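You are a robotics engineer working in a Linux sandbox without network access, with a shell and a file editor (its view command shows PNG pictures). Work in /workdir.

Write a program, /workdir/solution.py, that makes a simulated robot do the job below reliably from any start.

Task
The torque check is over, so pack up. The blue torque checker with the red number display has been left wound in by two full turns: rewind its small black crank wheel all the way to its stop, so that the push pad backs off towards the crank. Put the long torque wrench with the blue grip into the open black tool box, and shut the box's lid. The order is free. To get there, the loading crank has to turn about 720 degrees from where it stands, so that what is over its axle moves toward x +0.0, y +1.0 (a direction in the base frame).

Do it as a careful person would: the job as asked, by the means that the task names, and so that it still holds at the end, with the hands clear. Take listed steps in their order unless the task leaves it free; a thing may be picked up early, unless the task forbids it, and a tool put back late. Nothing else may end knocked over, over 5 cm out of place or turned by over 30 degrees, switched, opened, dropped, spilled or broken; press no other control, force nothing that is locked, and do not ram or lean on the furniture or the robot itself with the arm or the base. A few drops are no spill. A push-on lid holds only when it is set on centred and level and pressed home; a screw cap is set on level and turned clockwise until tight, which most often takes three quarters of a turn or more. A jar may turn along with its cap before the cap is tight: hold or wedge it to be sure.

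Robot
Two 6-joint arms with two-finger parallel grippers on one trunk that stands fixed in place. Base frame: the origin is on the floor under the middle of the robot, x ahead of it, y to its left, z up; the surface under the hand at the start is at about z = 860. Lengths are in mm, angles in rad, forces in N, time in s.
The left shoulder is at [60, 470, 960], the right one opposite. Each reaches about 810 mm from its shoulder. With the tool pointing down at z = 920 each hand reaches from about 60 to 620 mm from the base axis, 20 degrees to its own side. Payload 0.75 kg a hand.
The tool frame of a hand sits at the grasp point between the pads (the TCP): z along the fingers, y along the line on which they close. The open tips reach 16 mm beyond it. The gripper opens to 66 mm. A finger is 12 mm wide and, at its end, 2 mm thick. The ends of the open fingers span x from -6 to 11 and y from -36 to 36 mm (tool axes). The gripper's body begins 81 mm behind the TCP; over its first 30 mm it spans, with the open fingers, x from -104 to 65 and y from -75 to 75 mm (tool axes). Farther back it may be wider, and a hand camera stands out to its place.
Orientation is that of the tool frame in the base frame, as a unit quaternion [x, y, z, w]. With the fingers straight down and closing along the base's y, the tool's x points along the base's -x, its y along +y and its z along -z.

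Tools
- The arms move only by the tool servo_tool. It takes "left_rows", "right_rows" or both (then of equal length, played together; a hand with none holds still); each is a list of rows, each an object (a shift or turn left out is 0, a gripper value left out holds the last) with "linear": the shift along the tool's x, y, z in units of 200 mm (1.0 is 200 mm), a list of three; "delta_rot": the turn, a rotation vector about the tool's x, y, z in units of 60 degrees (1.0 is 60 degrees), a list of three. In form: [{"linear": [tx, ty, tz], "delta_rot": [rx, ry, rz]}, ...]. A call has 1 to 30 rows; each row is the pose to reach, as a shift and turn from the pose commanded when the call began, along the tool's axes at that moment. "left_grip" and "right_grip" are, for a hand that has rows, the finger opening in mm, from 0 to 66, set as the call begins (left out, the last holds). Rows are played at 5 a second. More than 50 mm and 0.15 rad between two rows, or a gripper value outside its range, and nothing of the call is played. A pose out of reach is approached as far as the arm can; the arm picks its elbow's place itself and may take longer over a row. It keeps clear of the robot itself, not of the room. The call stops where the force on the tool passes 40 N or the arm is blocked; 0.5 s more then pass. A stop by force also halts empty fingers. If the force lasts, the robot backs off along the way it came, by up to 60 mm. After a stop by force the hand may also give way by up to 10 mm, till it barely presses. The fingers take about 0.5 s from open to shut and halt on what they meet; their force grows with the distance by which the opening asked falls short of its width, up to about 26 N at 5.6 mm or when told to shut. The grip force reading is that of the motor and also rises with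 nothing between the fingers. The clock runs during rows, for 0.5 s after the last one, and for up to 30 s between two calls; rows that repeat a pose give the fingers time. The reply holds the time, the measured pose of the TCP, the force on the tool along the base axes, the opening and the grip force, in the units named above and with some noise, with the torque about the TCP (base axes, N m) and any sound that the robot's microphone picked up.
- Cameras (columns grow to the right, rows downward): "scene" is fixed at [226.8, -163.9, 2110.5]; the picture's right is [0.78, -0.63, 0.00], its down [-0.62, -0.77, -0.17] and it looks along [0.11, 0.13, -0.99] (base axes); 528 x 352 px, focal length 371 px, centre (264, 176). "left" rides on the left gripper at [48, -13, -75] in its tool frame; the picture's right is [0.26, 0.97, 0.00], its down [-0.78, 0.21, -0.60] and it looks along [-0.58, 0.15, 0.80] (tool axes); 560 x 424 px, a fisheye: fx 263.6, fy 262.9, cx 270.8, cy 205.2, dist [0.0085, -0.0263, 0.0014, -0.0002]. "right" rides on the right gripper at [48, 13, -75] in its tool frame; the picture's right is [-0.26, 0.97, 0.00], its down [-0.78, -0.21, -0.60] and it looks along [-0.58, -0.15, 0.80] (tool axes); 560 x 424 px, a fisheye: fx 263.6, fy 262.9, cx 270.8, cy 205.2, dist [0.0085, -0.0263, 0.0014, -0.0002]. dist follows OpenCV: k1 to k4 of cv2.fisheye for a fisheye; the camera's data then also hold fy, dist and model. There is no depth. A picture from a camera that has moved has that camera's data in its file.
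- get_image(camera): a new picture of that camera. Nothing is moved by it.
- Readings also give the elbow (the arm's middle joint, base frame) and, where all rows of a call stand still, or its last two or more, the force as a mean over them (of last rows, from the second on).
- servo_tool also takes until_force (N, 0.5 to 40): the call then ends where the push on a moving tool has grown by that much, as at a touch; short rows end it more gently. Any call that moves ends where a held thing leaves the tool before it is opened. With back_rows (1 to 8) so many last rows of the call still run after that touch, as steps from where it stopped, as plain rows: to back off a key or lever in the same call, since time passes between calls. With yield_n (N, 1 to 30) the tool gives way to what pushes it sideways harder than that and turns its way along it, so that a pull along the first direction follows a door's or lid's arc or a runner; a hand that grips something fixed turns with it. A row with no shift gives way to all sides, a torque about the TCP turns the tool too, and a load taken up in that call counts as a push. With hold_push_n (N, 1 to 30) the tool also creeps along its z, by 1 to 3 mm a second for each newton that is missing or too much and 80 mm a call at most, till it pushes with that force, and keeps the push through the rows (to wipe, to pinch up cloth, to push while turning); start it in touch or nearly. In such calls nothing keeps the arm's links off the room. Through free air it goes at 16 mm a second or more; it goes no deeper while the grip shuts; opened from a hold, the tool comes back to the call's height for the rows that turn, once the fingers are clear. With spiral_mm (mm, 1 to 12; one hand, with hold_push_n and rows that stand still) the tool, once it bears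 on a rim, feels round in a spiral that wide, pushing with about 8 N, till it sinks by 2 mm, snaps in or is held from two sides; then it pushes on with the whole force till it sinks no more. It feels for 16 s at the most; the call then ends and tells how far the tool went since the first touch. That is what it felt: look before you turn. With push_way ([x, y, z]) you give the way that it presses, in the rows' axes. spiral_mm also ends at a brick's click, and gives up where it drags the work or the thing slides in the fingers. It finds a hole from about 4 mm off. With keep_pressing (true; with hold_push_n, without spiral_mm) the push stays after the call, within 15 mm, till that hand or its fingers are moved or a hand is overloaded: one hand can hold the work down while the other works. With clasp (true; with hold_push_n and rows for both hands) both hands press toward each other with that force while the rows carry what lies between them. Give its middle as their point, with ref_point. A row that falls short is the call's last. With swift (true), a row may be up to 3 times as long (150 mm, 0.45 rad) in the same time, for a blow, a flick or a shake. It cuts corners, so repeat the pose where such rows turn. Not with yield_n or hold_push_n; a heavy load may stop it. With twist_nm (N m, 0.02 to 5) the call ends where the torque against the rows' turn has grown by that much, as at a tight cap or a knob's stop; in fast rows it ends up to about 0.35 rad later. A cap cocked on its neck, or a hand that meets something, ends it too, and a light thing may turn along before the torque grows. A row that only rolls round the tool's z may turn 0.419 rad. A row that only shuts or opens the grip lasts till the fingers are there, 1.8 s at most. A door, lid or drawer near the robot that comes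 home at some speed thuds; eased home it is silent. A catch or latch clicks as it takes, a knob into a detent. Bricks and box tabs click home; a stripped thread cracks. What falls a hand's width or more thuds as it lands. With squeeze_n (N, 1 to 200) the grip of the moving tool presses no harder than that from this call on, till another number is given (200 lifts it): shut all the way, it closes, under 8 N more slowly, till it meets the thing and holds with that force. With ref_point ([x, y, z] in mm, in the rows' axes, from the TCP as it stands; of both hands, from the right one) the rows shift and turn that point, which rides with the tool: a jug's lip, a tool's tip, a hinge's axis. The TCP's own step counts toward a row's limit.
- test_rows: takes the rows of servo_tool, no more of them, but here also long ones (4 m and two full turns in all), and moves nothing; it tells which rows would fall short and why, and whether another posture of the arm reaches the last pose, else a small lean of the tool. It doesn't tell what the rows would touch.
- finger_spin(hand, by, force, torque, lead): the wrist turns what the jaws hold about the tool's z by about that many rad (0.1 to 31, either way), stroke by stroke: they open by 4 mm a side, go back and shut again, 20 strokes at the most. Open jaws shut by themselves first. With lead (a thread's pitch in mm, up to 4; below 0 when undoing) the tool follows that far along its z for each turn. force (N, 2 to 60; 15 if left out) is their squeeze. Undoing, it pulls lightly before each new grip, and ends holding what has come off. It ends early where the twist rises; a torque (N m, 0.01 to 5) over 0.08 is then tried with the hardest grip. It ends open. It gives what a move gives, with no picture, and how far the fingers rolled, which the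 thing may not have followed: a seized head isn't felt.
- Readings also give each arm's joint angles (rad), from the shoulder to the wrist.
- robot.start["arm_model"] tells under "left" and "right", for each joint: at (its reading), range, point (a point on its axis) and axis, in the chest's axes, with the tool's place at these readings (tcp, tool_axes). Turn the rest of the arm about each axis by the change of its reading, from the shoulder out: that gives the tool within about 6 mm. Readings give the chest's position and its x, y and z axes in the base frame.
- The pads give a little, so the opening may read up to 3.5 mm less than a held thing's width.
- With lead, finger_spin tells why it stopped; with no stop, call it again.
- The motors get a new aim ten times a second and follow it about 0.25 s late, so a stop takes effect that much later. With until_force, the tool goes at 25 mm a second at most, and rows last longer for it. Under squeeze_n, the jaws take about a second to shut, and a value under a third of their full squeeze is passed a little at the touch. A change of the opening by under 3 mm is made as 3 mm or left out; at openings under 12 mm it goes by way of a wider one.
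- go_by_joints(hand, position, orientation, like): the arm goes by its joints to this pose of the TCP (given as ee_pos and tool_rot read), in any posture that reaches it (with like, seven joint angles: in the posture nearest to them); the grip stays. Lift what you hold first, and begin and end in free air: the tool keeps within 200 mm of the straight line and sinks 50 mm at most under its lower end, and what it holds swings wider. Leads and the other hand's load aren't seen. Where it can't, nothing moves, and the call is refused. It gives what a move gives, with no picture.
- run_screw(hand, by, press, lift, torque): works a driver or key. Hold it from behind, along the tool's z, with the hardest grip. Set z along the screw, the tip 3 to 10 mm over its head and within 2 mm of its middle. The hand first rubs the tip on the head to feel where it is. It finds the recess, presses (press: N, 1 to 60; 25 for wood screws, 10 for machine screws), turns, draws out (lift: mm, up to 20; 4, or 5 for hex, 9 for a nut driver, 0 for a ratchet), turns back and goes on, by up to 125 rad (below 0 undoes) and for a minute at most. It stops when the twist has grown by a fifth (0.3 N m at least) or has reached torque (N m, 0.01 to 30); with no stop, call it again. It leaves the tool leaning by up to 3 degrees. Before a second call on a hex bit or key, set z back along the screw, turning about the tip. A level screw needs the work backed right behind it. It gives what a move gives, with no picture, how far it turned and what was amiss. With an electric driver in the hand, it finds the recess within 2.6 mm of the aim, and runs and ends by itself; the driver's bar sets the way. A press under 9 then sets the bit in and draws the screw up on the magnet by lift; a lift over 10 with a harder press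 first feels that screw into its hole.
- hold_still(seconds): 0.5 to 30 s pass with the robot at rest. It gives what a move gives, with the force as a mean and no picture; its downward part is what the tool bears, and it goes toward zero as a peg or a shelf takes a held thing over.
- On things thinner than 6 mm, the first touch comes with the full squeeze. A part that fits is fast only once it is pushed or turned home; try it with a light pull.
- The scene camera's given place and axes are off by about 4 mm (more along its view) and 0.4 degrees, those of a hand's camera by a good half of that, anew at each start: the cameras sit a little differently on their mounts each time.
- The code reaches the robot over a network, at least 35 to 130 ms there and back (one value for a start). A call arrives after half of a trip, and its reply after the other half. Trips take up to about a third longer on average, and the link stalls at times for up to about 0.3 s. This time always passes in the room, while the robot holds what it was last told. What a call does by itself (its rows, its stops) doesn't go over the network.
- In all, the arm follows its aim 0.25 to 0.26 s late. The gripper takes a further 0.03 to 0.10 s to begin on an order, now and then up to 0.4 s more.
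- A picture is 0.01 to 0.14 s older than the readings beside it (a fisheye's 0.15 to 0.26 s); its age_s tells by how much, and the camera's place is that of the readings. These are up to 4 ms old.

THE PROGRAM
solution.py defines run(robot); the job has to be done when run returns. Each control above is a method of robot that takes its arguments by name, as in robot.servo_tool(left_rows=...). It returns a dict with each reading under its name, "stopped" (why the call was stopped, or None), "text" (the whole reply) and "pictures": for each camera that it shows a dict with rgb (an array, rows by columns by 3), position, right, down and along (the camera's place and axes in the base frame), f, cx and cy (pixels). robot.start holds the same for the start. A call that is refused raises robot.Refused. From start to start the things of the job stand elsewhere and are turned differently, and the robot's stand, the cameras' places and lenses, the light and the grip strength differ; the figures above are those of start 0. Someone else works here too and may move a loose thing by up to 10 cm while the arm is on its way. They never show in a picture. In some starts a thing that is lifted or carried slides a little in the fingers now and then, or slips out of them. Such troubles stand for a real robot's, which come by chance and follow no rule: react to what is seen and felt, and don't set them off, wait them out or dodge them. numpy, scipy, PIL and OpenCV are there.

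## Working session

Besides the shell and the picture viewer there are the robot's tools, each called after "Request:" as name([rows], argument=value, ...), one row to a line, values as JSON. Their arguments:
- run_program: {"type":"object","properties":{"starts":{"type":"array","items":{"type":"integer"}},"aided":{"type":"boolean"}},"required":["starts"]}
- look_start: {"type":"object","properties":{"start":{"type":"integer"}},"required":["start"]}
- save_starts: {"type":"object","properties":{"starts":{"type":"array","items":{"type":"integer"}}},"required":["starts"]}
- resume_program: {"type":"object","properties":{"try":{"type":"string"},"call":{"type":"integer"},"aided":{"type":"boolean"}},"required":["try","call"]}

Start 0 reads:
time_s: 0.0
left_ee_pos: [299.9, 470.3, 1157.8]
left_tool_rot: [0.001, 1.0, 0.0, -0.004]
left_force: [0.2, 0.8, 0.3]
left_torque: [-0.01, -0.03, 0.02]
left_opening: 66.0
left_grasp_force: 0.0
left_joint angles: [-0.002, -0.337, 0.0, 1.587, 0.0, 1.902, -0.003]
left_elbow: [16.9, 469.9, 1262.9]
right_ee_pos: [300.5, -469.7, 1158.2]
right_tool_rot: [-0.001, 1.0, 0.001, -0.004]
right_force: [-1.3, -0.1, 0.0]
right_torque: [-0.02, 0.0, 0.01]
right_opening: 66.0
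right_grasp_force: 0.0
right_joint angles: [0.0, -0.337, 0.0, 1.585, 0.002, 1.901, -0.002]
right_elbow: [17.0, -470.1, 1263.1]
chest position: [-0.2, -0.0, 959.9]
chest axes: [[1.0, 0.0, 0.0], [0.0, 1.0, 0.0], [0.0, 0.0, 1.0]]
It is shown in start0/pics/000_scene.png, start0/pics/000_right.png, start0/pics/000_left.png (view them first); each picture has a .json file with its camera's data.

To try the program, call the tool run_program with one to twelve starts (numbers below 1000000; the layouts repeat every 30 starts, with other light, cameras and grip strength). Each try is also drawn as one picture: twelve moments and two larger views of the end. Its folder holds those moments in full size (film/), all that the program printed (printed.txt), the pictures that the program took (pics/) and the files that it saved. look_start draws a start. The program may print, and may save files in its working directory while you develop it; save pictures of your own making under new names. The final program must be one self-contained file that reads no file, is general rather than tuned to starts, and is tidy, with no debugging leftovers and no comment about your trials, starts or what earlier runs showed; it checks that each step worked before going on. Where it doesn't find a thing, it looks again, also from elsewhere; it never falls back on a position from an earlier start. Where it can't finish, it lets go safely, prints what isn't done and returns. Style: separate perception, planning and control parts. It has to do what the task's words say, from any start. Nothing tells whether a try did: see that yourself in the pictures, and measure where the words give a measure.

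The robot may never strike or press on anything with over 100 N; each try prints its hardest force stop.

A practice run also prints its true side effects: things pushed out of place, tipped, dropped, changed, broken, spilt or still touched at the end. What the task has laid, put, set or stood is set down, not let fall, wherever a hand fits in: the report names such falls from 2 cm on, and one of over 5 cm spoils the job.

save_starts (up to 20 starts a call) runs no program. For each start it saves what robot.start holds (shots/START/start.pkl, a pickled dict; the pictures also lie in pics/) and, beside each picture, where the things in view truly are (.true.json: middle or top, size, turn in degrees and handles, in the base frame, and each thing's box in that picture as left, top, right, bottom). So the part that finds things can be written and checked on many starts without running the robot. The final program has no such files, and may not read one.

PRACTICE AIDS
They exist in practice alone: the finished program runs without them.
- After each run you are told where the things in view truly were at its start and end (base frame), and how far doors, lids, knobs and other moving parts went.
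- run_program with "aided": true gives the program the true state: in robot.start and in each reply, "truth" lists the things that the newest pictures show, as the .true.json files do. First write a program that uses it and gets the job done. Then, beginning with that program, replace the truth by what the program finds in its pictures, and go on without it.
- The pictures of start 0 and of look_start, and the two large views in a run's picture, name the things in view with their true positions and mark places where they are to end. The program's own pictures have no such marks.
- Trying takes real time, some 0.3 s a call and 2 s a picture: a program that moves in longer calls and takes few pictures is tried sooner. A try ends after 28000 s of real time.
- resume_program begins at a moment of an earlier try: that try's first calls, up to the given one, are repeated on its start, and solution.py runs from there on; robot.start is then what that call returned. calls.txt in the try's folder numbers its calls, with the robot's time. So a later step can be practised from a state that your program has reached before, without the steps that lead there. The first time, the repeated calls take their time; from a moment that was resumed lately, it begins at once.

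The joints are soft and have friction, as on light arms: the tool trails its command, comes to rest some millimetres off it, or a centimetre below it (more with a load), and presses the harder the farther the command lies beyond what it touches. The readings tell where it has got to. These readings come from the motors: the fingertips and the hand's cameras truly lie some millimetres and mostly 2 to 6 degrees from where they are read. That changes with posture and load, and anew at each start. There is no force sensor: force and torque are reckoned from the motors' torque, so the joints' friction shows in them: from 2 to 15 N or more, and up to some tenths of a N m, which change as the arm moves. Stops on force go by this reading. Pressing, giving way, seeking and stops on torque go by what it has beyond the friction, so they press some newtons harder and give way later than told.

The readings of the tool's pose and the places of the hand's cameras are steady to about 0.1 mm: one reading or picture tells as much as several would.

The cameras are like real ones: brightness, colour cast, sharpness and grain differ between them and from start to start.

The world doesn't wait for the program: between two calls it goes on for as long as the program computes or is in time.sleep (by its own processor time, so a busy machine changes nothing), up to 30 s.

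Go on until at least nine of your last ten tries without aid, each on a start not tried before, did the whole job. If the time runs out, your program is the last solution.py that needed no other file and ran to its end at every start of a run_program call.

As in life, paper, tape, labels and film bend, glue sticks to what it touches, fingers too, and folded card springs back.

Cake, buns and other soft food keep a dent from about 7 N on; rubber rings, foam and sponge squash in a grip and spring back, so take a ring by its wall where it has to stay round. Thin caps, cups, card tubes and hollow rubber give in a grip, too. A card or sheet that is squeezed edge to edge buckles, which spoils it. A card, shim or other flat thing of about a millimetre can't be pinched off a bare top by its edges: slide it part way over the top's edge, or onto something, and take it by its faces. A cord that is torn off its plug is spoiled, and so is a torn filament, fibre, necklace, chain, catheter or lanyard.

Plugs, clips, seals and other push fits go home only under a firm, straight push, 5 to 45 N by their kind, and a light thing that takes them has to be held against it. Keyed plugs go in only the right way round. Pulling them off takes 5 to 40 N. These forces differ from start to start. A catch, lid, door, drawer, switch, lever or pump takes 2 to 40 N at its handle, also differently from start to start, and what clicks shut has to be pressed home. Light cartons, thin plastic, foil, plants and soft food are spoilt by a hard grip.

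```bash
cd /workdir; ls -laR . | head -50; cat start0/pics/*.json; nproc; free -g; python3 -c "import numpy, scipy, cv2, PIL; print(numpy.__version__, scipy.__version__, cv2.__version__, PIL.__version__)"; python3 --version
```

```text
.:
total 16
drwxr-xr-x  4 agent agent 4096 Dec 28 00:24 .
drwxr-xr-x 22 root  root  4096 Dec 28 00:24 ..
drwxr-xr-x  2 agent agent 4096 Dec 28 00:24 pics
drwxr-xr-x  3 agent agent 4096 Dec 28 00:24 start0

./pics:
total 8
drwxr-xr-x 2 agent agent 4096 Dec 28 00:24 .
drwxr-xr-x 4 agent agent 4096 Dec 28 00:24 ..

./start0:
total 12
drwxr-xr-x 3 agent agent 4096 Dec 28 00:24 .
drwxr-xr-x 4 agent agent 4096 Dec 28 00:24 ..
drwxr-xr-x 2 agent agent 4096 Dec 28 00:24 pics

./start0/pics:
total 936
drwxr-xr-x 2 agent agent   4096 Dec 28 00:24 .
drwxr-xr-x 3 agent agent   4096 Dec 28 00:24 ..
-rw-r--r-- 1 agent agent    273 Jan  1  1970 000_left.json
-rw-r--r-- 1 agent agent 269061 Jan  1  1970 000_left.png
-rw-r--r-- 1 agent agent    275 Jan  1  1970 000_right.json
-rw-r--r-- 1 agent agent 370018 Jan  1  1970 000_right.png
-rw-r--r-- 1 agent agent    196 Jan  1  1970 000_scene.json
-rw-r--r-- 1 agent agent 294543 Jan  1  1970 000_scene.png
{"position": [253.6, 457.7, 1232.2], "right": [-0.2538, 0.9673, 0.0013], "down": [0.7802, 0.2039, 0.5914], "along": [0.5717, 0.1511, -0.8064], "f": 263.6, "cx": 270.8, "cy": 205.2, "fy": 262.9, "dist": [0.0085, -0.0263, 0.0014, -0.0002], "model": "fisheye", "age_s": 0.222}{"position": [252.8, -456.7, 1233.3], "right": [0.2556, 0.9668, 0.0002], "down": [0.7794, -0.2062, 0.5917], "along": [0.5721, -0.1511, -0.8062], "f": 263.6, "cx": 270.8, "cy": 205.2, "fy": 262.9, "dist": [0.0085, -0.0263, 0.0014, -0.0002], "model": "fisheye", "age_s": 0.256}{"position": [226.8, -163.9, 2110.5], "right": [0.7774, -0.629, 0.0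], "down": [-0.6196, -0.7659, -0.1718], "along": [0.1081, 0.1336, -0.9851], "f": 370.6, "cx": 264.0, "cy": 176.0, "age_s": 0.046}2
               total        used        free      shared  buff/cache   available
Mem:               3           0           3           0           0           3
Swap:              0           0           0
2.3.5 1.16.1 4.12.0 12.3.0
Python 3.13.15
```

View /workdir/start0/pics/000_scene.png

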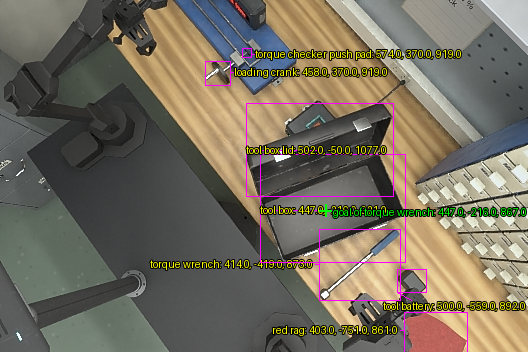

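View /workdir/start0/pics/000_right.png

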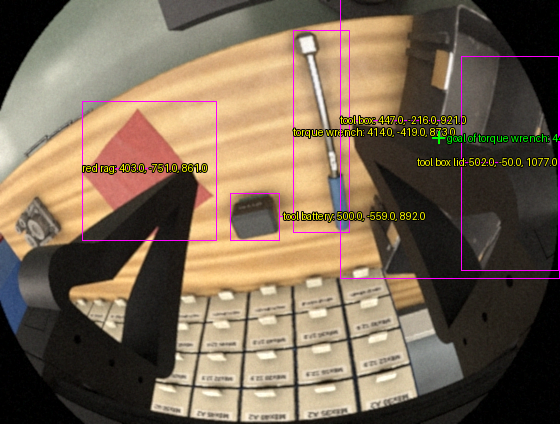

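View /workdir/start0/pics/000_left.png

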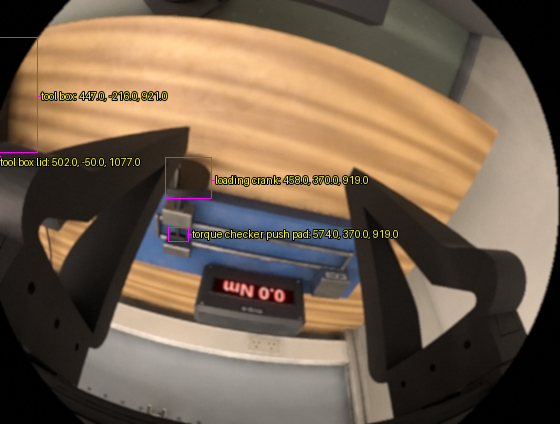

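Request:
save_starts(starts=[0,1,2,3,4,5,6,7,8,9,10,11,12,13,14,15,16,17,18,19])

```text
shots/0: start.pkl, pics/000_scene.true.json, pics/000_right.true.json, pics/000_left.true.json
shots/1: start.pkl, pics/000_scene.true.json, pics/000_right.true.json, pics/000_left.true.json
shots/2: start.pkl, pics/000_scene.true.json, pics/000_right.true.json, pics/000_left.true.json
shots/3: start.pkl, pics/000_scene.true.json, pics/000_right.true.json, pics/000_left.true.json
shots/4: start.pkl, pics/000_scene.true.json, pics/000_right.true.json, pics/000_left.true.json
shots/5: start.pkl, pics/000_scene.true.json, pics/000_right.true.json, pics/000_left.true.json
shots/6: start.pkl, pics/000_scene.true.json, pics/000_right.true.json, pics/000_left.true.json
shots/7: start.pkl, pics/000_scene.true.json, pics/000_right.true.json, pics/000_left.true.json
shots/8: start.pkl, pics/000_scene.true.json, pics/000_right.true.json, pics/000_left.true.json
shots/9: start.pkl, pics/000_scene.true.json, pics/000_right.true.json, pics/000_left.true.json
shots/10: start.pkl, pics/000_scene.true.json, pics/000_right.true.json, pics/000_left.true.json
shots/11: start.pkl, pics/000_scene.true.json, pics/000_right.true.json, pics/000_left.true.json
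shots/12: start.pkl, pics/000_scene.true.json, pics/000_right.true.json, pics/000_left.true.json
shots/13: start.pkl, pics/000_scene.true.json, pics/000_right.true.json, pics/000_left.true.json
shots/14: start.pkl, pics/000_scene.true.json, pics/000_right.true.json, pics/000_left.true.json
shots/15: start.pkl, pics/000_scene.true.json, pics/000_right.true.json, pics/000_left.true.json
shots/16: start.pkl, pics/000_scene.true.json, pics/000_right.true.json, pics/000_left.true.json
shots/17: start.pkl, pics/000_scene.true.json, pics/000_right.true.json, pics/000_left.true.json
shots/18: start.pkl, pics/000_scene.true.json, pics/000_right.true.json, pics/000_left.true.json
shots/19: start.pkl, pics/000_scene.true.json, pics/000_right.true.json, pics/000_left.true.json
```

```bash
cd /workdir; ls -R shots | head -40; for f in shots/0/pics/*.true.json; do echo $f; cat $f; echo; done
```

```text
shots:
0
1
10
11
12
13
14
15
16
17
18
19
2
3
4
5
6
7
8
9

shots/0:
pics
start.pkl

shots/0/pics:
000_left.json
000_left.png
000_left.true.json
000_right.json
000_right.png
000_right.true.json
000_scene.json
000_scene.png
000_scene.true.json

shots/1:
pics
start.pkl
shots/0/pics/000_left.true.json
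{"time_s": 0.0, "things": [{"name": "loading crank", "centre": [458.0, 370.0, 919.0], "handles": [[427.0, 370.0, 950.0]], "moves": "turns", "axis": [1.0, 0.0, 0.0], "pivot": [470.0, 370.0, 915.0], "now": 720.0, "shut_open": [0.0, 1080.0], "box": [165, 157, 211, 198]}, {"name": "torque wrench", "centre": [414.0, -419.0, 873.0], "size": [332.0, 30.0, 26.0], "yaw": 0.0, "tilt": 0, "foot_top_z": [860.0, 886.0]}, {"name": "tool box", "centre": [447.0, -216.0, 921.0], "size": [400.0, 208.0, 123.0], "yaw": -18.0, "tilt": 0, "foot_top_z": [860.0, 983.0], "box": [-16, 37, 37, 152]}, {"name": "tool box lid", "centre": [502.0, -50.0, 1077.0], "handles": [[499.0, -58.0, 1189.0]], "moves": "turns", "axis": [-0.95, 0.31, 0.0], "pivot": [480.0, -115.0, 984.0], "now": 105.0, "shut_open": [0.0, 105.0], "box": [-16, 143, -13, 153]}, {"name": "tool battery", "centre": [500.0, -559.0, 892.0], "size": [70.0, 50.0, 64.0], "yaw": -90.0, "tilt": 0, "foot_top_z": [860.0, 924.0]}, {"name": "torque checker push pad", "centre": [574.0, 370.0, 919.0], "moves": "slides", "axis": [-1.0, 0.0, 0.0], "now": -0.0, "shut_open": [0.0, 26.0], "box": [168, 227, 188, 241]}, {"name": "red rag", "centre": [403.0, -751.0, 861.0], "corners": [[525.0, -813.0, 861.0], [463.0, -626.0, 861.0], [274.0, -688.0, 861.0], [336.0, -875.0, 862.0]], "top_z": 863.0, "own_corners": [[274.0, -688.0, 861.0], [336.0, -875.0, 862.0], [525.0, -813.0, 861.0], [463.0, -626.0, 861.0]], "lies_open": 1.0}]}
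shots/0/pics/000_right.true.json
{"time_s": 0.0, "things": [{"name": "loading crank", "centre": [458.0, 370.0, 919.0], "handles": [[427.0, 370.0, 950.0]], "moves": "turns", "axis": [1.0, 0.0, 0.0], "pivot": [470.0, 370.0, 915.0], "now": 720.0, "shut_open": [0.0, 1080.0]}, {"name": "torque wrench", "centre": [414.0, -419.0, 873.0], "size": [332.0, 30.0, 26.0], "yaw": 0.0, "tilt": 0, "foot_top_z": [860.0, 886.0], "box": [293, 30, 349, 232]}, {"name": "tool box", "centre": [447.0, -216.0, 921.0], "size": [400.0, 208.0, 123.0], "yaw": -18.0, "tilt": 0, "foot_top_z": [860.0, 983.0], "box": [340, -33, 559, 278]}, {"name": "tool box lid", "centre": [502.0, -50.0, 1077.0], "handles": [[499.0, -58.0, 1189.0]], "moves": "turns", "axis": [-0.95, 0.31, 0.0], "pivot": [480.0, -115.0, 984.0], "now": 105.0, "shut_open": [0.0, 105.0], "box": [461, 56, 558, 270]}, {"name": "tool battery", "centre": [500.0, -559.0, 892.0], "size": [70.0, 50.0, 64.0], "yaw": -90.0, "tilt": 0, "foot_top_z": [860.0, 924.0], "box": [230, 193, 279, 240]}, {"name": "torque checker push pad", "centre": [574.0, 370.0, 919.0], "moves": "slides", "axis": [-1.0, 0.0, 0.0], "now": -0.0, "shut_open": [0.0, 26.0]}, {"name": "red rag", "centre": [403.0, -751.0, 861.0], "corners": [[525.0, -813.0, 861.0], [463.0, -626.0, 861.0], [274.0, -688.0, 861.0], [336.0, -875.0, 862.0]], "top_z": 863.0, "own_corners": [[274.0, -688.0, 861.0], [336.0, -875.0, 862.0], [525.0, -813.0, 861.0], [463.0, -626.0, 861.0]], "lies_open": 1.0, "box": [82, 101, 216, 240]}]}
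shots/0/pics/000_scene.true.json
{"time_s": 0.0, "things": [{"name": "loading crank", "centre": [458.0, 370.0, 919.0], "handles": [[427.0, 370.0, 950.0]], "moves": "turns", "axis": [1.0, 0.0, 0.0], "pivot": [470.0, 370.0, 915.0], "now": 720.0, "shut_open": [0.0, 1080.0], "box": [205, 61, 230, 85]}, {"name": "torque wrench", "centre": [414.0, -419.0, 873.0], "size": [332.0, 30.0, 26.0], "yaw": 0.0, "tilt": 0, "foot_top_z": [860.0, 886.0], "box": [319, 229, 400, 300]}, {"name": "tool box", "centre": [447.0, -216.0, 921.0], "size": [400.0, 208.0, 123.0], "yaw": -18.0, "tilt": 0, "foot_top_z": [860.0, 983.0], "box": [260, 154, 405, 262]}, {"name": "tool box lid", "centre": [502.0, -50.0, 1077.0], "handles": [[499.0, -58.0, 1189.0]], "moves": "turns", "axis": [-0.95, 0.31, 0.0], "pivot": [480.0, -115.0, 984.0], "now": 105.0, "shut_open": [0.0, 105.0], "box": [246, 103, 393, 196]}, {"name": "tool battery", "centre": [500.0, -559.0, 892.0], "size": [70.0, 50.0, 64.0], "yaw": -90.0, "tilt": 0, "foot_top_z": [860.0, 924.0], "box": [397, 269, 426, 292]}, {"name": "torque checker push pad", "centre": [574.0, 370.0, 919.0], "moves": "slides", "axis": [-1.0, 0.0, 0.0], "now": -0.0, "shut_open": [0.0, 26.0], "box": [242, 48, 251, 57]}, {"name": "red rag", "centre": [403.0, -751.0, 861.0], "corners": [[525.0, -813.0, 861.0], [463.0, -626.0, 861.0], [274.0, -688.0, 861.0], [336.0, -875.0, 862.0]], "top_z": 863.0, "own_corners": [[274.0, -688.0, 861.0], [336.0, -875.0, 862.0], [525.0, -813.0, 861.0], [463.0, -626.0, 861.0]], "lies_open": 1.0, "box": [404, 312, 467, 352]}]}
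```

```bash
cd /workdir; cat > show_truth.py <<'E'
import json,sys,pickle
for s in map(int,sys.argv[1:]):
    th={}
    for c in ['scene','left','right']:
        for t in json.load(open(f'shots/{s}/pics/000_{c}.true.json'))['things']: th[t['name']]=t
    st=pickle.load(open(f'shots/{s}/start.pkl','rb'))
    print('START',s, 'L',st['left_ee_pos'],'R',st['right_ee_pos'], 'cam',st['pictures']['scene']['position'])
    for n,t in th.items():
        t={k:v for k,v in t.items() if k not in('box','name','moves','own_corners','corners','tilt','lies_open')}
        print('   ',n,t)
E
python3 show_truth.py $(seq 0 19)
python3 - <<'E'
import pickle
st=pickle.load(open('/workdir/shots/0/start.pkl','rb'))
for k,v in st.items():
    if k=='pictures':
        for c,p in v.items(): print(c,{kk:(vv if kk!='rgb' else (vv.shape,vv.dtype)) for kk,vv in p.items()})
    else: print(k,':',v)
E
```

```text
START 0 L [299.9, 470.3, 1157.8] R [300.5, -469.7, 1158.2] cam [ 226.8 -163.9 2110.5]
    loading crank {'centre': [458.0, 370.0, 919.0], 'handles': [[427.0, 370.0, 950.0]], 'axis': [1.0, 0.0, 0.0], 'pivot': [470.0, 370.0, 915.0], 'now': 720.0, 'shut_open': [0.0, 1080.0]}
    torque wrench {'centre': [414.0, -419.0, 873.0], 'size': [332.0, 30.0, 26.0], 'yaw': 0.0, 'foot_top_z': [860.0, 886.0]}
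    tool box {'centre': [447.0, -216.0, 921.0], 'size': [400.0, 208.0, 123.0], 'yaw': -18.0, 'foot_top_z': [860.0, 983.0]}
    tool box lid {'centre': [502.0, -50.0, 1077.0], 'handles': [[499.0, -58.0, 1189.0]], 'axis': [-0.95, 0.31, 0.0], 'pivot': [480.0, -115.0, 984.0], 'now': 105.0, 'shut_open': [0.0, 105.0]}
    tool battery {'centre': [500.0, -559.0, 892.0], 'size': [70.0, 50.0, 64.0], 'yaw': -90.0, 'foot_top_z': [860.0, 924.0]}
    torque checker push pad {'centre': [574.0, 370.0, 919.0], 'axis': [-1.0, 0.0, 0.0], 'now': -0.0, 'shut_open': [0.0, 26.0]}
    red rag {'centre': [403.0, -751.0, 861.0], 'top_z': 863.0}
START 1 L [300.3, 469.9, 1158.1] R [300.4, -470.0, 1158.6] cam [ 286.6  -85.7 2157.2]
    loading crank {'centre': [508.0, 420.0, 919.0], 'handles': [[477.0, 420.0, 950.0]], 'axis': [1.0, 0.0, 0.0], 'pivot': [520.0, 420.0, 915.0], 'now': 720.0, 'shut_open': [0.0, 1080.0]}
    torque wrench {'centre': [424.0, -356.0, 873.0], 'size': [332.0, 30.0, 26.0], 'yaw': 167.0, 'foot_top_z': [860.0, 886.0]}
    tool box {'centre': [421.0, -66.0, 921.0], 'size': [400.0, 208.0, 123.0], 'yaw': -74.0, 'foot_top_z': [860.0, 983.0]}
    tool box lid {'centre': [589.0, -18.0, 1077.0], 'handles': [[581.0, -20.0, 1189.0]], 'axis': [-0.28, 0.96, 0.0], 'pivot': [523.0, -37.0, 984.0], 'now': 105.0, 'shut_open': [0.0, 105.0]}
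    tool battery {'centre': [550.0, -466.0, 892.0], 'size': [70.0, 50.0, 64.0], 'yaw': -90.0, 'foot_top_z': [860.0, 924.0]}
    torque checker push pad {'centre': [624.0, 420.0, 919.0], 'axis': [-1.0, 0.0, 0.0], 'now': -0.0, 'shut_open': [0.0, 26.0]}
    red rag {'centre': [453.0, -701.0, 861.0], 'top_z': 863.0}
START 2 L [300.5, 470.1, 1157.8] R [300.5, -469.8, 1158.4] cam [ 388.7  -86.1 2125.9]
    loading crank {'centre': [508.0, 420.0, 919.0], 'handles': [[477.0, 420.0, 950.0]], 'axis': [1.0, 0.0, 0.0], 'pivot': [520.0, 420.0, 915.0], 'now': 720.0, 'shut_open': [0.0, 1080.0]}
    torque wrench {'centre': [420.0, -245.0, 871.0], 'size': [332.0, 30.0, 26.0], 'yaw': 0.0, 'foot_top_z': [854.0, 889.0]}
    tool box {'centre': [406.0, 97.0, 921.0], 'size': [400.0, 208.0, 123.0], 'yaw': 85.0, 'foot_top_z': [860.0, 983.0]}
    tool box lid {'centre': [232.0, 111.0, 1077.0], 'handles': [[240.0, 111.0, 1189.0]], 'axis': [-0.08, -1.0, 0.0], 'pivot': [300.0, 106.0, 984.0], 'now': 105.0, 'shut_open': [0.0, 105.0]}
    tool battery {'centre': [550.0, -347.0, 892.0], 'size': [70.0, 50.0, 64.0], 'yaw': -90.0, 'foot_top_z': [860.0, 924.0]}
    torque checker push pad {'centre': [624.0, 420.0, 919.0], 'axis': [-1.0, 0.0, 0.0], 'now': -0.0, 'shut_open': [0.0, 26.0]}
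    red rag {'centre': [453.0, -701.0, 861.0], 'top_z': 863.0}
START 3 L [300.8, 469.5, 1158.2] R [300.4, -470.0, 1158.4] cam [ 233.1 -181.7 2147.5]
    loading crank {'centre': [458.0, 470.0, 919.0], 'handles': [[427.0, 470.0, 950.0]], 'axis': [1.0, 0.0, 0.0], 'pivot': [470.0, 470.0, 915.0], 'now': 720.0, 'shut_open': [0.0, 1080.0]}
    torque wrench {'centre': [400.0, -204.0, 873.0], 'size': [332.0, 30.0, 26.0], 'yaw': 177.0, 'foot_top_z': [860.0, 886.0]}
    tool box {'centre': [329.0, 70.0, 921.0], 'size': [400.0, 208.0, 123.0], 'yaw': -90.0, 'foot_top_z': [860.0, 983.0]}
    tool box lid {'centre': [504.0, 70.0, 1077.0], 'handles': [[496.0, 70.0, 1189.0]], 'axis': [0.0, 1.0, 0.0], 'pivot': [435.0, 70.0, 984.0], 'now': 105.0, 'shut_open': [0.0, 105.0]}
    tool battery {'centre': [464.0, -350.0, 892.0], 'size': [70.0, 50.0, 64.0], 'yaw': -90.0, 'foot_top_z': [860.0, 924.0]}
    red rag {'centre': [403.0, -651.0, 861.0], 'top_z': 863.0}
    torque checker push pad {'centre': [574.0, 470.0, 919.0], 'axis': [-1.0, 0.0, 0.0], 'now': -0.0, 'shut_open': [0.0, 26.0]}
START 4 L [300.6, 469.9, 1158.2] R [300.6, -469.9, 1158.5] cam [ 430.6 -104.5 2144.7]
    loading crank {'centre': [558.0, 270.0, 919.0], 'handles': [[527.0, 270.0, 950.0]], 'axis': [1.0, 0.0, 0.0], 'pivot': [570.0, 270.0, 915.0], 'now': 720.0, 'shut_open': [0.0, 1080.0]}
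    torque wrench {'centre': [472.0, -353.0, 873.0], 'size': [332.0, 30.0, 26.0], 'yaw': 179.0, 'foot_top_z': [860.0, 886.0]}
    tool box {'centre': [440.0, 9.0, 921.0], 'size': [400.0, 208.0, 123.0], 'yaw': 91.0, 'foot_top_z': [860.0, 983.0]}
    tool box lid {'centre': [265.0, 6.0, 1077.0], 'handles': [[273.0, 6.0, 1189.0]], 'axis': [0.02, -1.0, 0.0], 'pivot': [334.0, 7.0, 984.0], 'now': 105.0, 'shut_open': [0.0, 105.0]}
    tool battery {'centre': [600.0, -476.0, 892.0], 'size': [70.0, 50.0, 64.0], 'yaw': -90.0, 'foot_top_z': [860.0, 924.0]}
START 5 L [300.3, 470.0, 1158.2] R [300.7, -470.1, 1158.1] cam [ 328.6  -26.9 2114. ]
    loading crank {'centre': [558.0, 420.0, 919.0], 'handles': [[527.0, 420.0, 950.0]], 'axis': [1.0, 0.0, 0.0], 'pivot': [570.0, 420.0, 915.0], 'now': 720.0, 'shut_open': [0.0, 1080.0]}
    torque wrench {'centre': [514.0, -233.0, 873.0], 'size': [332.0, 30.0, 26.0], 'yaw': -168.0, 'foot_top_z': [860.0, 886.0]}
    tool box {'centre': [464.0, 134.0, 921.0], 'size': [400.0, 208.0, 123.0], 'yaw': -103.0, 'foot_top_z': [860.0, 983.0]}
    tool box lid {'centre': [634.0, 94.0, 1077.0], 'handles': [[626.0, 95.0, 1189.0]], 'axis': [0.23, 0.97, 0.0], 'pivot': [567.0, 109.0, 984.0], 'now': 105.0, 'shut_open': [0.0, 105.0]}
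    tool battery {'centre': [600.0, -341.0, 892.0], 'size': [70.0, 50.0, 64.0], 'yaw': -90.0, 'foot_top_z': [860.0, 924.0]}
    red rag {'centre': [503.0, -701.0, 861.0], 'top_z': 863.0}
    torque checker push pad {'centre': [674.0, 420.0, 919.0], 'axis': [-1.0, 0.0, 0.0], 'now': -0.0, 'shut_open': [0.0, 26.0]}
START 6 L [300.1, 470.1, 1158.1] R [300.6, -469.9, 1158.5] cam [  78.2  -57.1 2072.6]
    loading crank {'centre': [508.0, 420.0, 919.0], 'handles': [[477.0, 420.0, 950.0]], 'axis': [1.0, 0.0, 0.0], 'pivot': [520.0, 420.0, 915.0], 'now': 720.0, 'shut_open': [0.0, 1080.0]}
    torque wrench {'centre': [480.0, -184.0, 873.0], 'size': [332.0, 30.0, 26.0], 'yaw': -176.0, 'foot_top_z': [860.0, 886.0]}
    tool box {'centre': [404.0, 151.0, 921.0], 'size': [400.0, 208.0, 123.0], 'yaw': -101.0, 'foot_top_z': [860.0, 983.0]}
    tool box lid {'centre': [575.0, 118.0, 1077.0], 'handles': [[568.0, 120.0, 1189.0]], 'axis': [0.19, 0.98, 0.0], 'pivot': [508.0, 131.0, 984.0], 'now': 105.0, 'shut_open': [0.0, 105.0]}
    torque checker push pad {'centre': [624.0, 420.0, 919.0], 'axis': [-1.0, 0.0, 0.0], 'now': -0.0, 'shut_open': [0.0, 26.0]}
    red rag {'centre': [453.0, -701.0, 861.0], 'top_z': 863.0}
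    tool battery {'centre': [550.0, -281.0, 892.0], 'size': [70.0, 50.0, 64.0], 'yaw': -90.0, 'foot_top_z': [860.0, 924.0]}
START 7 L [300.5, 470.0, 1157.9] R [300.5, -470.0, 1158.0] cam [  86.8 -147.1 2161.7]
    loading crank {'centre': [508.0, 420.0, 919.0], 'handles': [[477.0, 420.0, 950.0]], 'axis': [1.0, 0.0, 0.0], 'pivot': [520.0, 420.0, 915.0], 'now': 720.0, 'shut_open': [0.0, 1080.0]}
    torque wrench {'centre': [465.0, -382.0, 873.0], 'size': [332.0, 30.0, 26.0], 'yaw': 166.0, 'foot_top_z': [860.0, 886.0]}
    tool box {'centre': [395.0, -60.0, 921.0], 'size': [400.0, 208.0, 123.0], 'yaw': -97.0, 'foot_top_z': [860.0, 983.0]}
    tool box lid {'centre': [568.0, -81.0, 1077.0], 'handles': [[561.0, -80.0, 1189.0]], 'axis': [0.12, 0.99, 0.0], 'pivot': [500.0, -73.0, 984.0], 'now': 105.0, 'shut_open': [0.0, 105.0]}
    tool battery {'centre': [550.0, -490.0, 892.0], 'size': [70.0, 50.0, 64.0], 'yaw': -90.0, 'foot_top_z': [860.0, 924.0]}
    torque checker push pad {'centre': [624.0, 420.0, 919.0], 'axis': [-1.0, 0.0, 0.0], 'now': -0.0, 'shut_open': [0.0, 26.0]}
    red rag {'centre': [453.0, -701.0, 861.0], 'top_z': 863.0}
START 8 L [300.1, 470.1, 1158.2] R [300.3, -470.2, 1158.2] cam [ 365.4  -98.1 2115.1]
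    loading crank {'centre': [558.0, 420.0, 919.0], 'handles': [[527.0, 420.0, 950.0]], 'axis': [1.0, 0.0, 0.0], 'pivot': [570.0, 420.0, 915.0], 'now': 720.0, 'shut_open': [0.0, 1080.0]}
    torque wrench {'centre': [536.0, -183.0, 873.0], 'size': [332.0, 30.0, 26.0], 'yaw': 173.0, 'foot_top_z': [860.0, 886.0]}
    tool box {'centre': [424.0, 110.0, 921.0], 'size': [400.0, 208.0, 123.0], 'yaw': -88.0, 'foot_top_z': [860.0, 983.0]}
    tool box lid {'centre': [598.0, 115.0, 1077.0], 'handles': [[591.0, 115.0, 1189.0]], 'axis': [-0.03, 1.0, 0.0], 'pivot': [530.0, 113.0, 984.0], 'now': 105.0, 'shut_open': [0.0, 105.0]}
    red rag {'centre': [503.0, -701.0, 861.0], 'top_z': 863.0}
    tool battery {'centre': [600.0, -301.0, 892.0], 'size': [70.0, 50.0, 64.0], 'yaw': -90.0, 'foot_top_z': [860.0, 924.0]}
    torque checker push pad {'centre': [674.0, 420.0, 919.0], 'axis': [-1.0, 0.0, 0.0], 'now': -0.0, 'shut_open': [0.0, 26.0]}
START 9 L [299.9, 469.7, 1158.3] R [300.3, -470.2, 1158.0] cam [ 357.4 -144.2 2105. ]
    loading crank {'centre': [458.0, 420.0, 919.0], 'handles': [[427.0, 420.0, 950.0]], 'axis': [1.0, 0.0, 0.0], 'pivot': [470.0, 420.0, 915.0], 'now': 720.0, 'shut_open': [0.0, 1080.0]}
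    torque wrench {'centre': [441.0, -108.0, 873.0], 'size': [332.0, 30.0, 26.0], 'yaw': 177.0, 'foot_top_z': [860.0, 886.0]}
    tool box {'centre': [383.0, 160.0, 921.0], 'size': [400.0, 208.0, 123.0], 'yaw': 82.0, 'foot_top_z': [860.0, 983.0]}
    tool box lid {'centre': [210.0, 183.0, 1077.0], 'handles': [[218.0, 182.0, 1189.0]], 'axis': [-0.13, -0.99, 0.0], 'pivot': [278.0, 174.0, 984.0], 'now': 105.0, 'shut_open': [0.0, 105.0]}
    torque checker push pad {'centre': [574.0, 420.0, 919.0], 'axis': [-1.0, 0.0, 0.0], 'now': -0.0, 'shut_open': [0.0, 26.0]}
    red rag {'centre': [403.0, -701.0, 861.0], 'top_z': 863.0}
    tool battery {'centre': [500.0, -238.0, 892.0], 'size': [70.0, 50.0, 64.0], 'yaw': -90.0, 'foot_top_z': [860.0, 924.0]}
START 10 L [300.4, 470.3, 1157.8] R [300.7, -470.0, 1158.1] cam [ 451.3 -381.7 2143.3]
    loading crank {'centre': [558.0, 370.0, 919.0], 'handles': [[527.0, 370.0, 950.0]], 'axis': [1.0, 0.0, 0.0], 'pivot': [570.0, 370.0, 915.0], 'now': 720.0, 'shut_open': [0.0, 1080.0]}
    torque wrench {'centre': [546.0, -415.0, 873.0], 'size': [332.0, 30.0, 26.0], 'yaw': -175.0, 'foot_top_z': [860.0, 886.0]}
    tool box {'centre': [470.0, -84.0, 921.0], 'size': [400.0, 208.0, 123.0], 'yaw': 79.0, 'foot_top_z': [860.0, 983.0]}
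    tool box lid {'centre': [299.0, -50.0, 1077.0], 'handles': [[307.0, -51.0, 1189.0]], 'axis': [-0.2, -0.98, 0.0], 'pivot': [366.0, -63.0, 984.0], 'now': 105.0, 'shut_open': [0.0, 105.0]}
    tool battery {'centre': [600.0, -493.0, 892.0], 'size': [70.0, 50.0, 64.0], 'yaw': -90.0, 'foot_top_z': [860.0, 924.0]}
START 11 L [300.1, 470.3, 1157.9] R [300.7, -469.9, 1157.9] cam [ 335.6 -182.2 2169.8]
    loading crank {'centre': [458.0, 420.0, 919.0], 'handles': [[427.0, 420.0, 950.0]], 'axis': [1.0, 0.0, 0.0], 'pivot': [470.0, 420.0, 915.0], 'now': 720.0, 'shut_open': [0.0, 1080.0]}
    torque wrench {'centre': [399.0, -293.0, 873.0], 'size': [332.0, 30.0, 26.0], 'yaw': 100.0, 'foot_top_z': [860.0, 886.0]}
    tool box {'centre': [319.0, 112.0, 921.0], 'size': [400.0, 208.0, 123.0], 'yaw': 89.0, 'foot_top_z': [860.0, 983.0]}
    tool box lid {'centre': [144.0, 114.0, 1077.0], 'handles': [[152.0, 114.0, 1189.0]], 'axis': [-0.01, -1.0, 0.0], 'pivot': [213.0, 113.0, 984.0], 'now': 105.0, 'shut_open': [0.0, 105.0]}
    torque checker push pad {'centre': [574.0, 420.0, 919.0], 'axis': [-1.0, 0.0, 0.0], 'now': -0.0, 'shut_open': [0.0, 26.0]}
    tool battery {'centre': [500.0, -308.0, 892.0], 'size': [70.0, 50.0, 64.0], 'yaw': -90.0, 'foot_top_z': [860.0, 924.0]}
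    red rag {'centre': [403.0, -701.0, 861.0], 'top_z': 863.0}
START 12 L [300.5, 470.4, 1157.9] R [300.2, -469.8, 1158.2] cam [  88.1  -77.5 2171.3]
    loading crank {'centre': [558.0, 420.0, 919.0], 'handles': [[527.0, 420.0, 950.0]], 'axis': [1.0, 0.0, 0.0], 'pivot': [570.0, 420.0, 915.0], 'now': 720.0, 'shut_open': [0.0, 1080.0]}
    torque wrench {'centre': [423.0, -383.0, 873.0], 'size': [332.0, 30.0, 26.0], 'yaw': -94.0, 'foot_top_z': [860.0, 886.0]}
    tool box {'centre': [414.0, 20.0, 921.0], 'size': [400.0, 208.0, 123.0], 'yaw': -90.0, 'foot_top_z': [860.0, 983.0]}
    tool box lid {'centre': [589.0, 20.0, 1077.0], 'handles': [[581.0, 20.0, 1189.0]], 'axis': [0.0, 1.0, 0.0], 'pivot': [520.0, 20.0, 984.0], 'now': 105.0, 'shut_open': [0.0, 105.0]}
    tool battery {'centre': [549.0, -400.0, 892.0], 'size': [70.0, 50.0, 64.0], 'yaw': -90.0, 'foot_top_z': [860.0, 924.0]}
    red rag {'centre': [503.0, -701.0, 861.0], 'top_z': 863.0}
    torque checker push pad {'centre': [674.0, 420.0, 919.0], 'axis': [-1.0, 0.0, 0.0], 'now': -0.0, 'shut_open': [0.0, 26.0]}
START 13 L [300.5, 470.5, 1158.2] R [300.6, -470.0, 1158.3] cam [ 258.2 -337.7 2077.9]
    loading crank {'centre': [508.0, 420.0, 919.0], 'handles': [[477.0, 420.0, 950.0]], 'axis': [1.0, 0.0, 0.0], 'pivot': [520.0, 420.0, 915.0], 'now': 720.0, 'shut_open': [0.0, 1080.0]}
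    torque wrench {'centre': [456.0, -342.0, 873.0], 'size': [332.0, 30.0, 26.0], 'yaw': 179.0, 'foot_top_z': [860.0, 886.0]}
    tool box {'centre': [411.0, 2.0, 921.0], 'size': [400.0, 208.0, 123.0], 'yaw': -86.0, 'foot_top_z': [860.0, 983.0]}
    tool box lid {'centre': [585.0, 14.0, 1077.0], 'handles': [[577.0, 13.0, 1189.0]], 'axis': [-0.07, 1.0, 0.0], 'pivot': [517.0, 9.0, 984.0], 'now': 105.0, 'shut_open': [0.0, 105.0]}
    tool battery {'centre': [550.0, -451.0, 892.0], 'size': [70.0, 50.0, 64.0], 'yaw': -90.0, 'foot_top_z': [860.0, 924.0]}
    torque checker push pad {'centre': [624.0, 420.0, 919.0], 'axis': [-1.0, 0.0, 0.0], 'now': -0.0, 'shut_open': [0.0, 26.0]}
    red rag {'centre': [453.0, -701.0, 861.0], 'top_z': 863.0}
START 14 L [300.5, 470.5, 1158.2] R [300.5, -470.0, 1157.7] cam [ 266.5 -105.3 2195.4]
    loading crank {'centre': [508.0, 320.0, 919.0], 'handles': [[477.0, 320.0, 950.0]], 'axis': [1.0, 0.0, 0.0], 'pivot': [520.0, 320.0, 915.0], 'now': 720.0, 'shut_open': [0.0, 1080.0]}
    torque wrench {'centre': [461.0, -389.0, 873.0], 'size': [332.0, 30.0, 26.0], 'yaw': 171.0, 'foot_top_z': [860.0, 886.0]}
    tool box {'centre': [363.0, -80.0, 921.0], 'size': [400.0, 208.0, 123.0], 'yaw': -90.0, 'foot_top_z': [860.0, 983.0]}
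    tool box lid {'centre': [538.0, -80.0, 1077.0], 'handles': [[530.0, -80.0, 1189.0]], 'axis': [0.0, 1.0, 0.0], 'pivot': [469.0, -80.0, 984.0], 'now': 105.0, 'shut_open': [0.0, 105.0]}
    tool battery {'centre': [498.0, -500.0, 892.0], 'size': [70.0, 50.0, 64.0], 'yaw': -90.0, 'foot_top_z': [860.0, 924.0]}
    torque checker push pad {'centre': [624.0, 320.0, 919.0], 'axis': [-1.0, 0.0, 0.0], 'now': -0.0, 'shut_open': [0.0, 26.0]}
START 15 L [300.2, 469.8, 1158.4] R [300.3, -469.8, 1158.7] cam [ 349.7 -285.1 2108.2]
    loading crank {'centre': [508.0, 470.0, 919.0], 'handles': [[477.0, 470.0, 950.0]], 'axis': [1.0, 0.0, 0.0], 'pivot': [520.0, 470.0, 915.0], 'now': 720.0, 'shut_open': [0.0, 1080.0]}
    torque wrench {'centre': [515.0, -184.0, 873.0], 'size': [332.0, 30.0, 26.0], 'yaw': -13.0, 'foot_top_z': [860.0, 886.0]}
    tool box {'centre': [431.0, 106.0, 921.0], 'size': [400.0, 208.0, 123.0], 'yaw': -98.0, 'foot_top_z': [860.0, 983.0]}
    tool box lid {'centre': [604.0, 82.0, 1077.0], 'handles': [[596.0, 83.0, 1189.0]], 'axis': [0.14, 0.99, 0.0], 'pivot': [536.0, 92.0, 984.0], 'now': 105.0, 'shut_open': [0.0, 105.0]}
    red rag {'centre': [453.0, -651.0, 861.0], 'top_z': 863.0}
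    tool battery {'centre': [550.0, -299.0, 892.0], 'size': [70.0, 50.0, 64.0], 'yaw': -90.0, 'foot_top_z': [860.0, 924.0]}
    torque checker push pad {'centre': [624.0, 470.0, 919.0], 'axis': [-1.0, 0.0, 0.0], 'now': -0.0, 'shut_open': [0.0, 26.0]}
START 16 L [300.3, 470.2, 1158.2] R [300.3, -469.9, 1158.8] cam [ 273.8 -179.8 2156.8]
    loading crank {'centre': [508.0, 420.0, 919.0], 'handles': [[477.0, 420.0, 950.0]], 'axis': [1.0, 0.0, 0.0], 'pivot': [520.0, 420.0, 915.0], 'now': 720.0, 'shut_open': [0.0, 1080.0]}
    torque wrench {'centre': [497.0, -413.0, 873.0], 'size': [332.0, 30.0, 26.0], 'yaw': 4.0, 'foot_top_z': [860.0, 886.0]}
    tool box {'centre': [456.0, -112.0, 921.0], 'size': [400.0, 208.0, 123.0], 'yaw': -35.0, 'foot_top_z': [860.0, 983.0]}
    tool box lid {'centre': [556.0, 31.0, 1077.0], 'handles': [[551.0, 25.0, 1189.0]], 'axis': [-0.82, 0.57, 0.0], 'pivot': [517.0, -25.0, 984.0], 'now': 105.0, 'shut_open': [0.0, 105.0]}
    tool battery {'centre': [550.0, -497.0, 892.0], 'size': [70.0, 50.0, 64.0], 'yaw': -90.0, 'foot_top_z': [860.0, 924.0]}
    red rag {'centre': [453.0, -701.0, 861.0], 'top_z': 863.0}
    torque checker push pad {'centre': [624.0, 420.0, 919.0], 'axis': [-1.0, 0.0, 0.0], 'now': -0.0, 'shut_open': [0.0, 26.0]}
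START 17 L [300.3, 469.7, 1157.5] R [300.4, -469.7, 1158.3] cam [ 343.2 -275.5 2128.2]
    loading crank {'centre': [508.0, 420.0, 919.0], 'handles': [[477.0, 420.0, 950.0]], 'axis': [1.0, 0.0, 0.0], 'pivot': [520.0, 420.0, 915.0], 'now': 720.0, 'shut_open': [0.0, 1080.0]}
    torque wrench {'centre': [410.0, -280.0, 873.0], 'size': [332.0, 30.0, 26.0], 'yaw': -76.0, 'foot_top_z': [860.0, 886.0]}
    tool box {'centre': [388.0, 107.0, 921.0], 'size': [400.0, 208.0, 123.0], 'yaw': 85.0, 'foot_top_z': [860.0, 983.0]}
    tool box lid {'centre': [214.0, 122.0, 1077.0], 'handles': [[222.0, 122.0, 1189.0]], 'axis': [-0.09, -1.0, 0.0], 'pivot': [283.0, 116.0, 984.0], 'now': 105.0, 'shut_open': [0.0, 105.0]}
    tool battery {'centre': [501.0, -400.0, 892.0], 'size': [70.0, 50.0, 64.0], 'yaw': -90.0, 'foot_top_z': [860.0, 924.0]}
    torque checker push pad {'centre': [624.0, 420.0, 919.0], 'axis': [-1.0, 0.0, 0.0], 'now': -0.0, 'shut_open': [0.0, 26.0]}
    red rag {'centre': [453.0, -701.0, 861.0], 'top_z': 863.0}
START 18 L [300.1, 470.2, 1158.3] R [300.5, -470.2, 1158.3] cam [ 446.4 -140.7 2158.9]
    loading crank {'centre': [508.0, 220.0, 919.0], 'handles': [[477.0, 220.0, 950.0]], 'axis': [1.0, 0.0, 0.0], 'pivot': [520.0, 220.0, 915.0], 'now': 720.0, 'shut_open': [0.0, 1080.0]}
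    torque wrench {'centre': [498.0, -350.0, 873.0], 'size': [332.0, 30.0, 26.0], 'yaw': -171.0, 'foot_top_z': [860.0, 886.0]}
    tool box {'centre': [431.0, -70.0, 921.0], 'size': [400.0, 208.0, 123.0], 'yaw': 58.0, 'foot_top_z': [860.0, 983.0]}
    tool box lid {'centre': [282.0, 21.0, 1077.0], 'handles': [[289.0, 17.0, 1189.0]], 'axis': [-0.52, -0.85, 0.0], 'pivot': [341.0, -15.0, 984.0], 'now': 105.0, 'shut_open': [0.0, 105.0]}
    tool battery {'centre': [550.0, -474.0, 892.0], 'size': [70.0, 50.0, 64.0], 'yaw': -90.0, 'foot_top_z': [860.0, 924.0]}
START 19 L [300.5, 470.1, 1158.3] R [300.8, -470.7, 1158.6] cam [ 355.4  -77.4 2160.4]
    loading crank {'centre': [508.0, 420.0, 919.0], 'handles': [[477.0, 420.0, 950.0]], 'axis': [1.0, 0.0, 0.0], 'pivot': [520.0, 420.0, 915.0], 'now': 720.0, 'shut_open': [0.0, 1080.0]}
    torque wrench {'centre': [442.0, -371.0, 873.0], 'size': [332.0, 30.0, 26.0], 'yaw': -5.0, 'foot_top_z': [860.0, 886.0]}
    tool box {'centre': [415.0, -48.0, 921.0], 'size': [400.0, 208.0, 123.0], 'yaw': -90.0, 'foot_top_z': [860.0, 983.0]}
    tool box lid {'centre': [590.0, -48.0, 1077.0], 'handles': [[582.0, -48.0, 1189.0]], 'axis': [0.0, 1.0, 0.0], 'pivot': [521.0, -48.0, 984.0], 'now': 105.0, 'shut_open': [0.0, 105.0]}
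    tool battery {'centre': [550.0, -468.0, 892.0], 'size': [70.0, 50.0, 64.0], 'yaw': -90.0, 'foot_top_z': [860.0, 924.0]}
    torque checker push pad {'centre': [624.0, 420.0, 919.0], 'axis': [-1.0, 0.0, 0.0], 'now': -0.0, 'shut_open': [0.0, 26.0]}
    red rag {'centre': [453.0, -701.0, 861.0], 'top_z': 863.0}
stopped : None
text : time_s: 0.0
left_ee_pos: [299.9, 470.3, 1157.8]
left_tool_rot: [0.001, 1.0, 0.0, -0.004]
left_force: [0.2, 0.8, 0.3]
left_torque: [-0.01, -0.03, 0.02]
left_opening: 66.0
left_grasp_force: 0.0
left_joint angles: [-0.002, -0.337, 0.0, 1.587, 0.0, 1.902, -0.003]
left_elbow: [16.9, 469.9, 1262.9]
right_ee_pos: [300.5, -469.7, 1158.2]
right_tool_rot: [-0.001, 1.0, 0.001, -0.004]
right_force: [-1.3, -0.1, 0.0]
right_torque: [-0.02, 0.0, 0.01]
right_opening: 66.0
right_grasp_force: 0.0
right_joint angles: [0.0, -0.337, 0.0, 1.585, 0.002, 1.901, -0.002]
right_elbow: [17.0, -470.1, 1263.1]
chest position: [-0.2, -0.0, 959.9]
chest axes: [[1.0, 0.0, 0.0], [0.0, 1.0, 0.0], [0.0, 0.0, 1.0]]
time_s : 0.0
left_ee_pos : [299.9, 470.3, 1157.8]
left_tool_rot : [0.001, 1.0, 0.0, -0.004]
left_force : [0.2, 0.8, 0.3]
left_torque : [-0.01, -0.03, 0.02]
left_opening : 66.0
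left_grasp_force : 0.0
left_joint angles : [-0.002, -0.337, 0.0, 1.587, 0.0, 1.902, -0.003]
left_elbow : [16.9, 469.9, 1262.9]
right_ee_pos : [300.5, -469.7, 1158.2]
right_tool_rot : [-0.001, 1.0, 0.001, -0.004]
right_force : [-1.3, -0.1, 0.0]
right_torque : [-0.02, 0.0, 0.01]
right_opening : 66.0
right_grasp_force : 0.0
right_joint angles : [0.0, -0.337, 0.0, 1.585, 0.002, 1.901, -0.002]
right_elbow : [17.0, -470.1, 1263.1]
chest position : [-0.2, -0.0, 959.9]
chest axes : [[1.0, 0.0, 0.0], [0.0, 1.0, 0.0], [0.0, 0.0, 1.0]]
scene {'position': array([ 226.8, -163.9, 2110.5]), 'right': array([ 0.7774, -0.629 ,  0.    ]), 'down': array([-0.6196, -0.7659, -0.1718]), 'along': array([ 0.1081,  0.1336, -0.9851]), 'f': 370.6, 'cx': 264.0, 'cy': 176.0, 'age_s': 0.046, 'rgb': ((352, 528, 3), dtype('uint8'))}
right {'position': array([ 252.8, -456.7, 1233.3]), 'right': array([2.556e-01, 9.668e-01, 2.000e-04]), 'down': array([ 0.7794, -0.2062,  0.5917]), 'along': array([ 0.5721, -0.1511, -0.8062]), 'f': 263.6, 'cx': 270.8, 'cy': 205.2, 'fy': 262.9, 'dist': array([ 0.0085, -0.0263,  0.0014, -0.0002]), 'model': 'fisheye', 'age_s': 0.256, 'rgb': ((424, 560, 3), dtype('uint8'))}
left {'position': array([ 253.6,  457.7, 1232.2]), 'right': array([-0.2538,  0.9673,  0.0013]), 'down': array([0.7802, 0.2039, 0.5914]), 'along': array([ 0.5717,  0.1511, -0.8064]), 'f': 263.6, 'cx': 270.8, 'cy': 205.2, 'fy': 262.9, 'dist': array([ 0.0085, -0.0263,  0.0014, -0.0002]), 'model': 'fisheye', 'age_s': 0.222, 'rgb': ((424, 560, 3), dtype('uint8'))}
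arm_model : {'left': {'at': [-0.00209, -0.33685, 0.0, 1.58581, 0.00052, 1.90154, -0.00384], 'range': [[-3.05433, 3.05433], [-1.81514, 1.22173], [0.0, 0.0], [0.03491, 3.10669], [-3.05433, 3.05433], [-1.8326, 2.19911], [-3.05433, 3.05433]], 'point': [[60.0, 470.0, -48.0], [60.0, 470.0, 0.0], [60.0, 470.0, 0.0], [17.0, 469.9, 302.8], [206.8, 470.3, 366.1], [301.6, 470.5, 397.7], [300.7, 470.5, 293.0]], 'axis': [[0.0, 0.0, -1.0], [-0.0021, 1.0, 0.0], [0.0, 0.0, 0.0], [-0.0021, 1.0, 0.0], [-0.9486, -0.002, -0.3164], [-0.0019, 1.0, -0.0005], [0.0088, 0.0006, 1.0]], 'slides': [False, False, False, False, False, False, False], 'tcp': [299.9, 470.4, 198.0], 'tool_axes': [[-1.0, 0.0012, 0.008], [0.0012, 1.0, -0.0006], [-0.008, -0.0006, -1.0]]}, 'right': {'at': [-0.00017, -0.33598, 0.0, 1.58406, 0.00175, 1.90136, -0.00209], 'range': [[-3.05433, 3.05433], [-1.81514, 1.22173], [0.0, 0.0], [0.03491, 3.10669], [-3.05433, 3.05433], [-1.8326, 2.19911], [-3.05433, 3.05433]], 'point': [[60.0, -470.0, -48.1], [60.0, -470.0, 0.0], [60.0, -470.0, 0.0], [17.3, -470.0, 302.9], [207.0, -470.0, 366.3], [301.8, -470.0, 398.0], [301.0, -469.9, 293.3]], 'axis': [[0.0, 0.0, 1.0], [0.0001, 1.0, 0.0], [0.0, 0.0, 0.0], [0.0001, 1.0, 0.0], [0.9484, -0.0001, 0.3172], [-0.0004, 1.0, 0.0016], [-0.0079, 0.0016, -1.0]], 'slides': [False, False, False, False, False, False, False], 'tcp': [300.3, -469.7, 198.3], 'tool_axes': [[-1.0, -0.0017, 0.0071], [-0.0017, 1.0, 0.0017], [-0.0071, 0.0016, -1.0]]}}
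```

```bash
cd /workdir; mkdir -p v; cat > mont.py <<'E'
import sys,cv2,numpy as np
def mont(files,cols,out,scale=1.0,labels=None):
    ims=[cv2.imread(f) if isinstance(f,str) else f for f in files]
    ims=[cv2.resize(i,None,fx=scale,fy=scale,interpolation=cv2.INTER_CUBIC if scale>1 else cv2.INTER_AREA) for i in ims]
    h=max(i.shape[0] for i in ims); w=max(i.shape[1] for i in ims)
    rows=(len(ims)+cols-1)//cols
    M=np.zeros((rows*h,cols*w,3),np.uint8)
    for k,i in enumerate(ims):
        r,c=divmod(k,cols); M[r*h:r*h+i.shape[0],c*w:c*w+i.shape[1]]=i
        if labels: cv2.putText(M,str(labels[k]),(c*w+4,r*h+18),0,0.6,(0,255,255),2)
    cv2.imwrite(out,M)
if __name__=='__main__':
    mont(sys.argv[4:],int(sys.argv[2]),sys.argv[1],float(sys.argv[3]),[f.split('/')[-1][:-4] for f in sys.argv[4:]])
E
python3 -c "
from mont import mont
mont([f'shots/{s}/pics/000_scene.png' for s in range(12)],3,'v/a.png',1,list(range(12)))
mont([f'shots/{s}/pics/000_scene.png' for s in range(12,20)],3,'v/b.png',1,list(range(12,20)))
"
```

```text
(no output)
```

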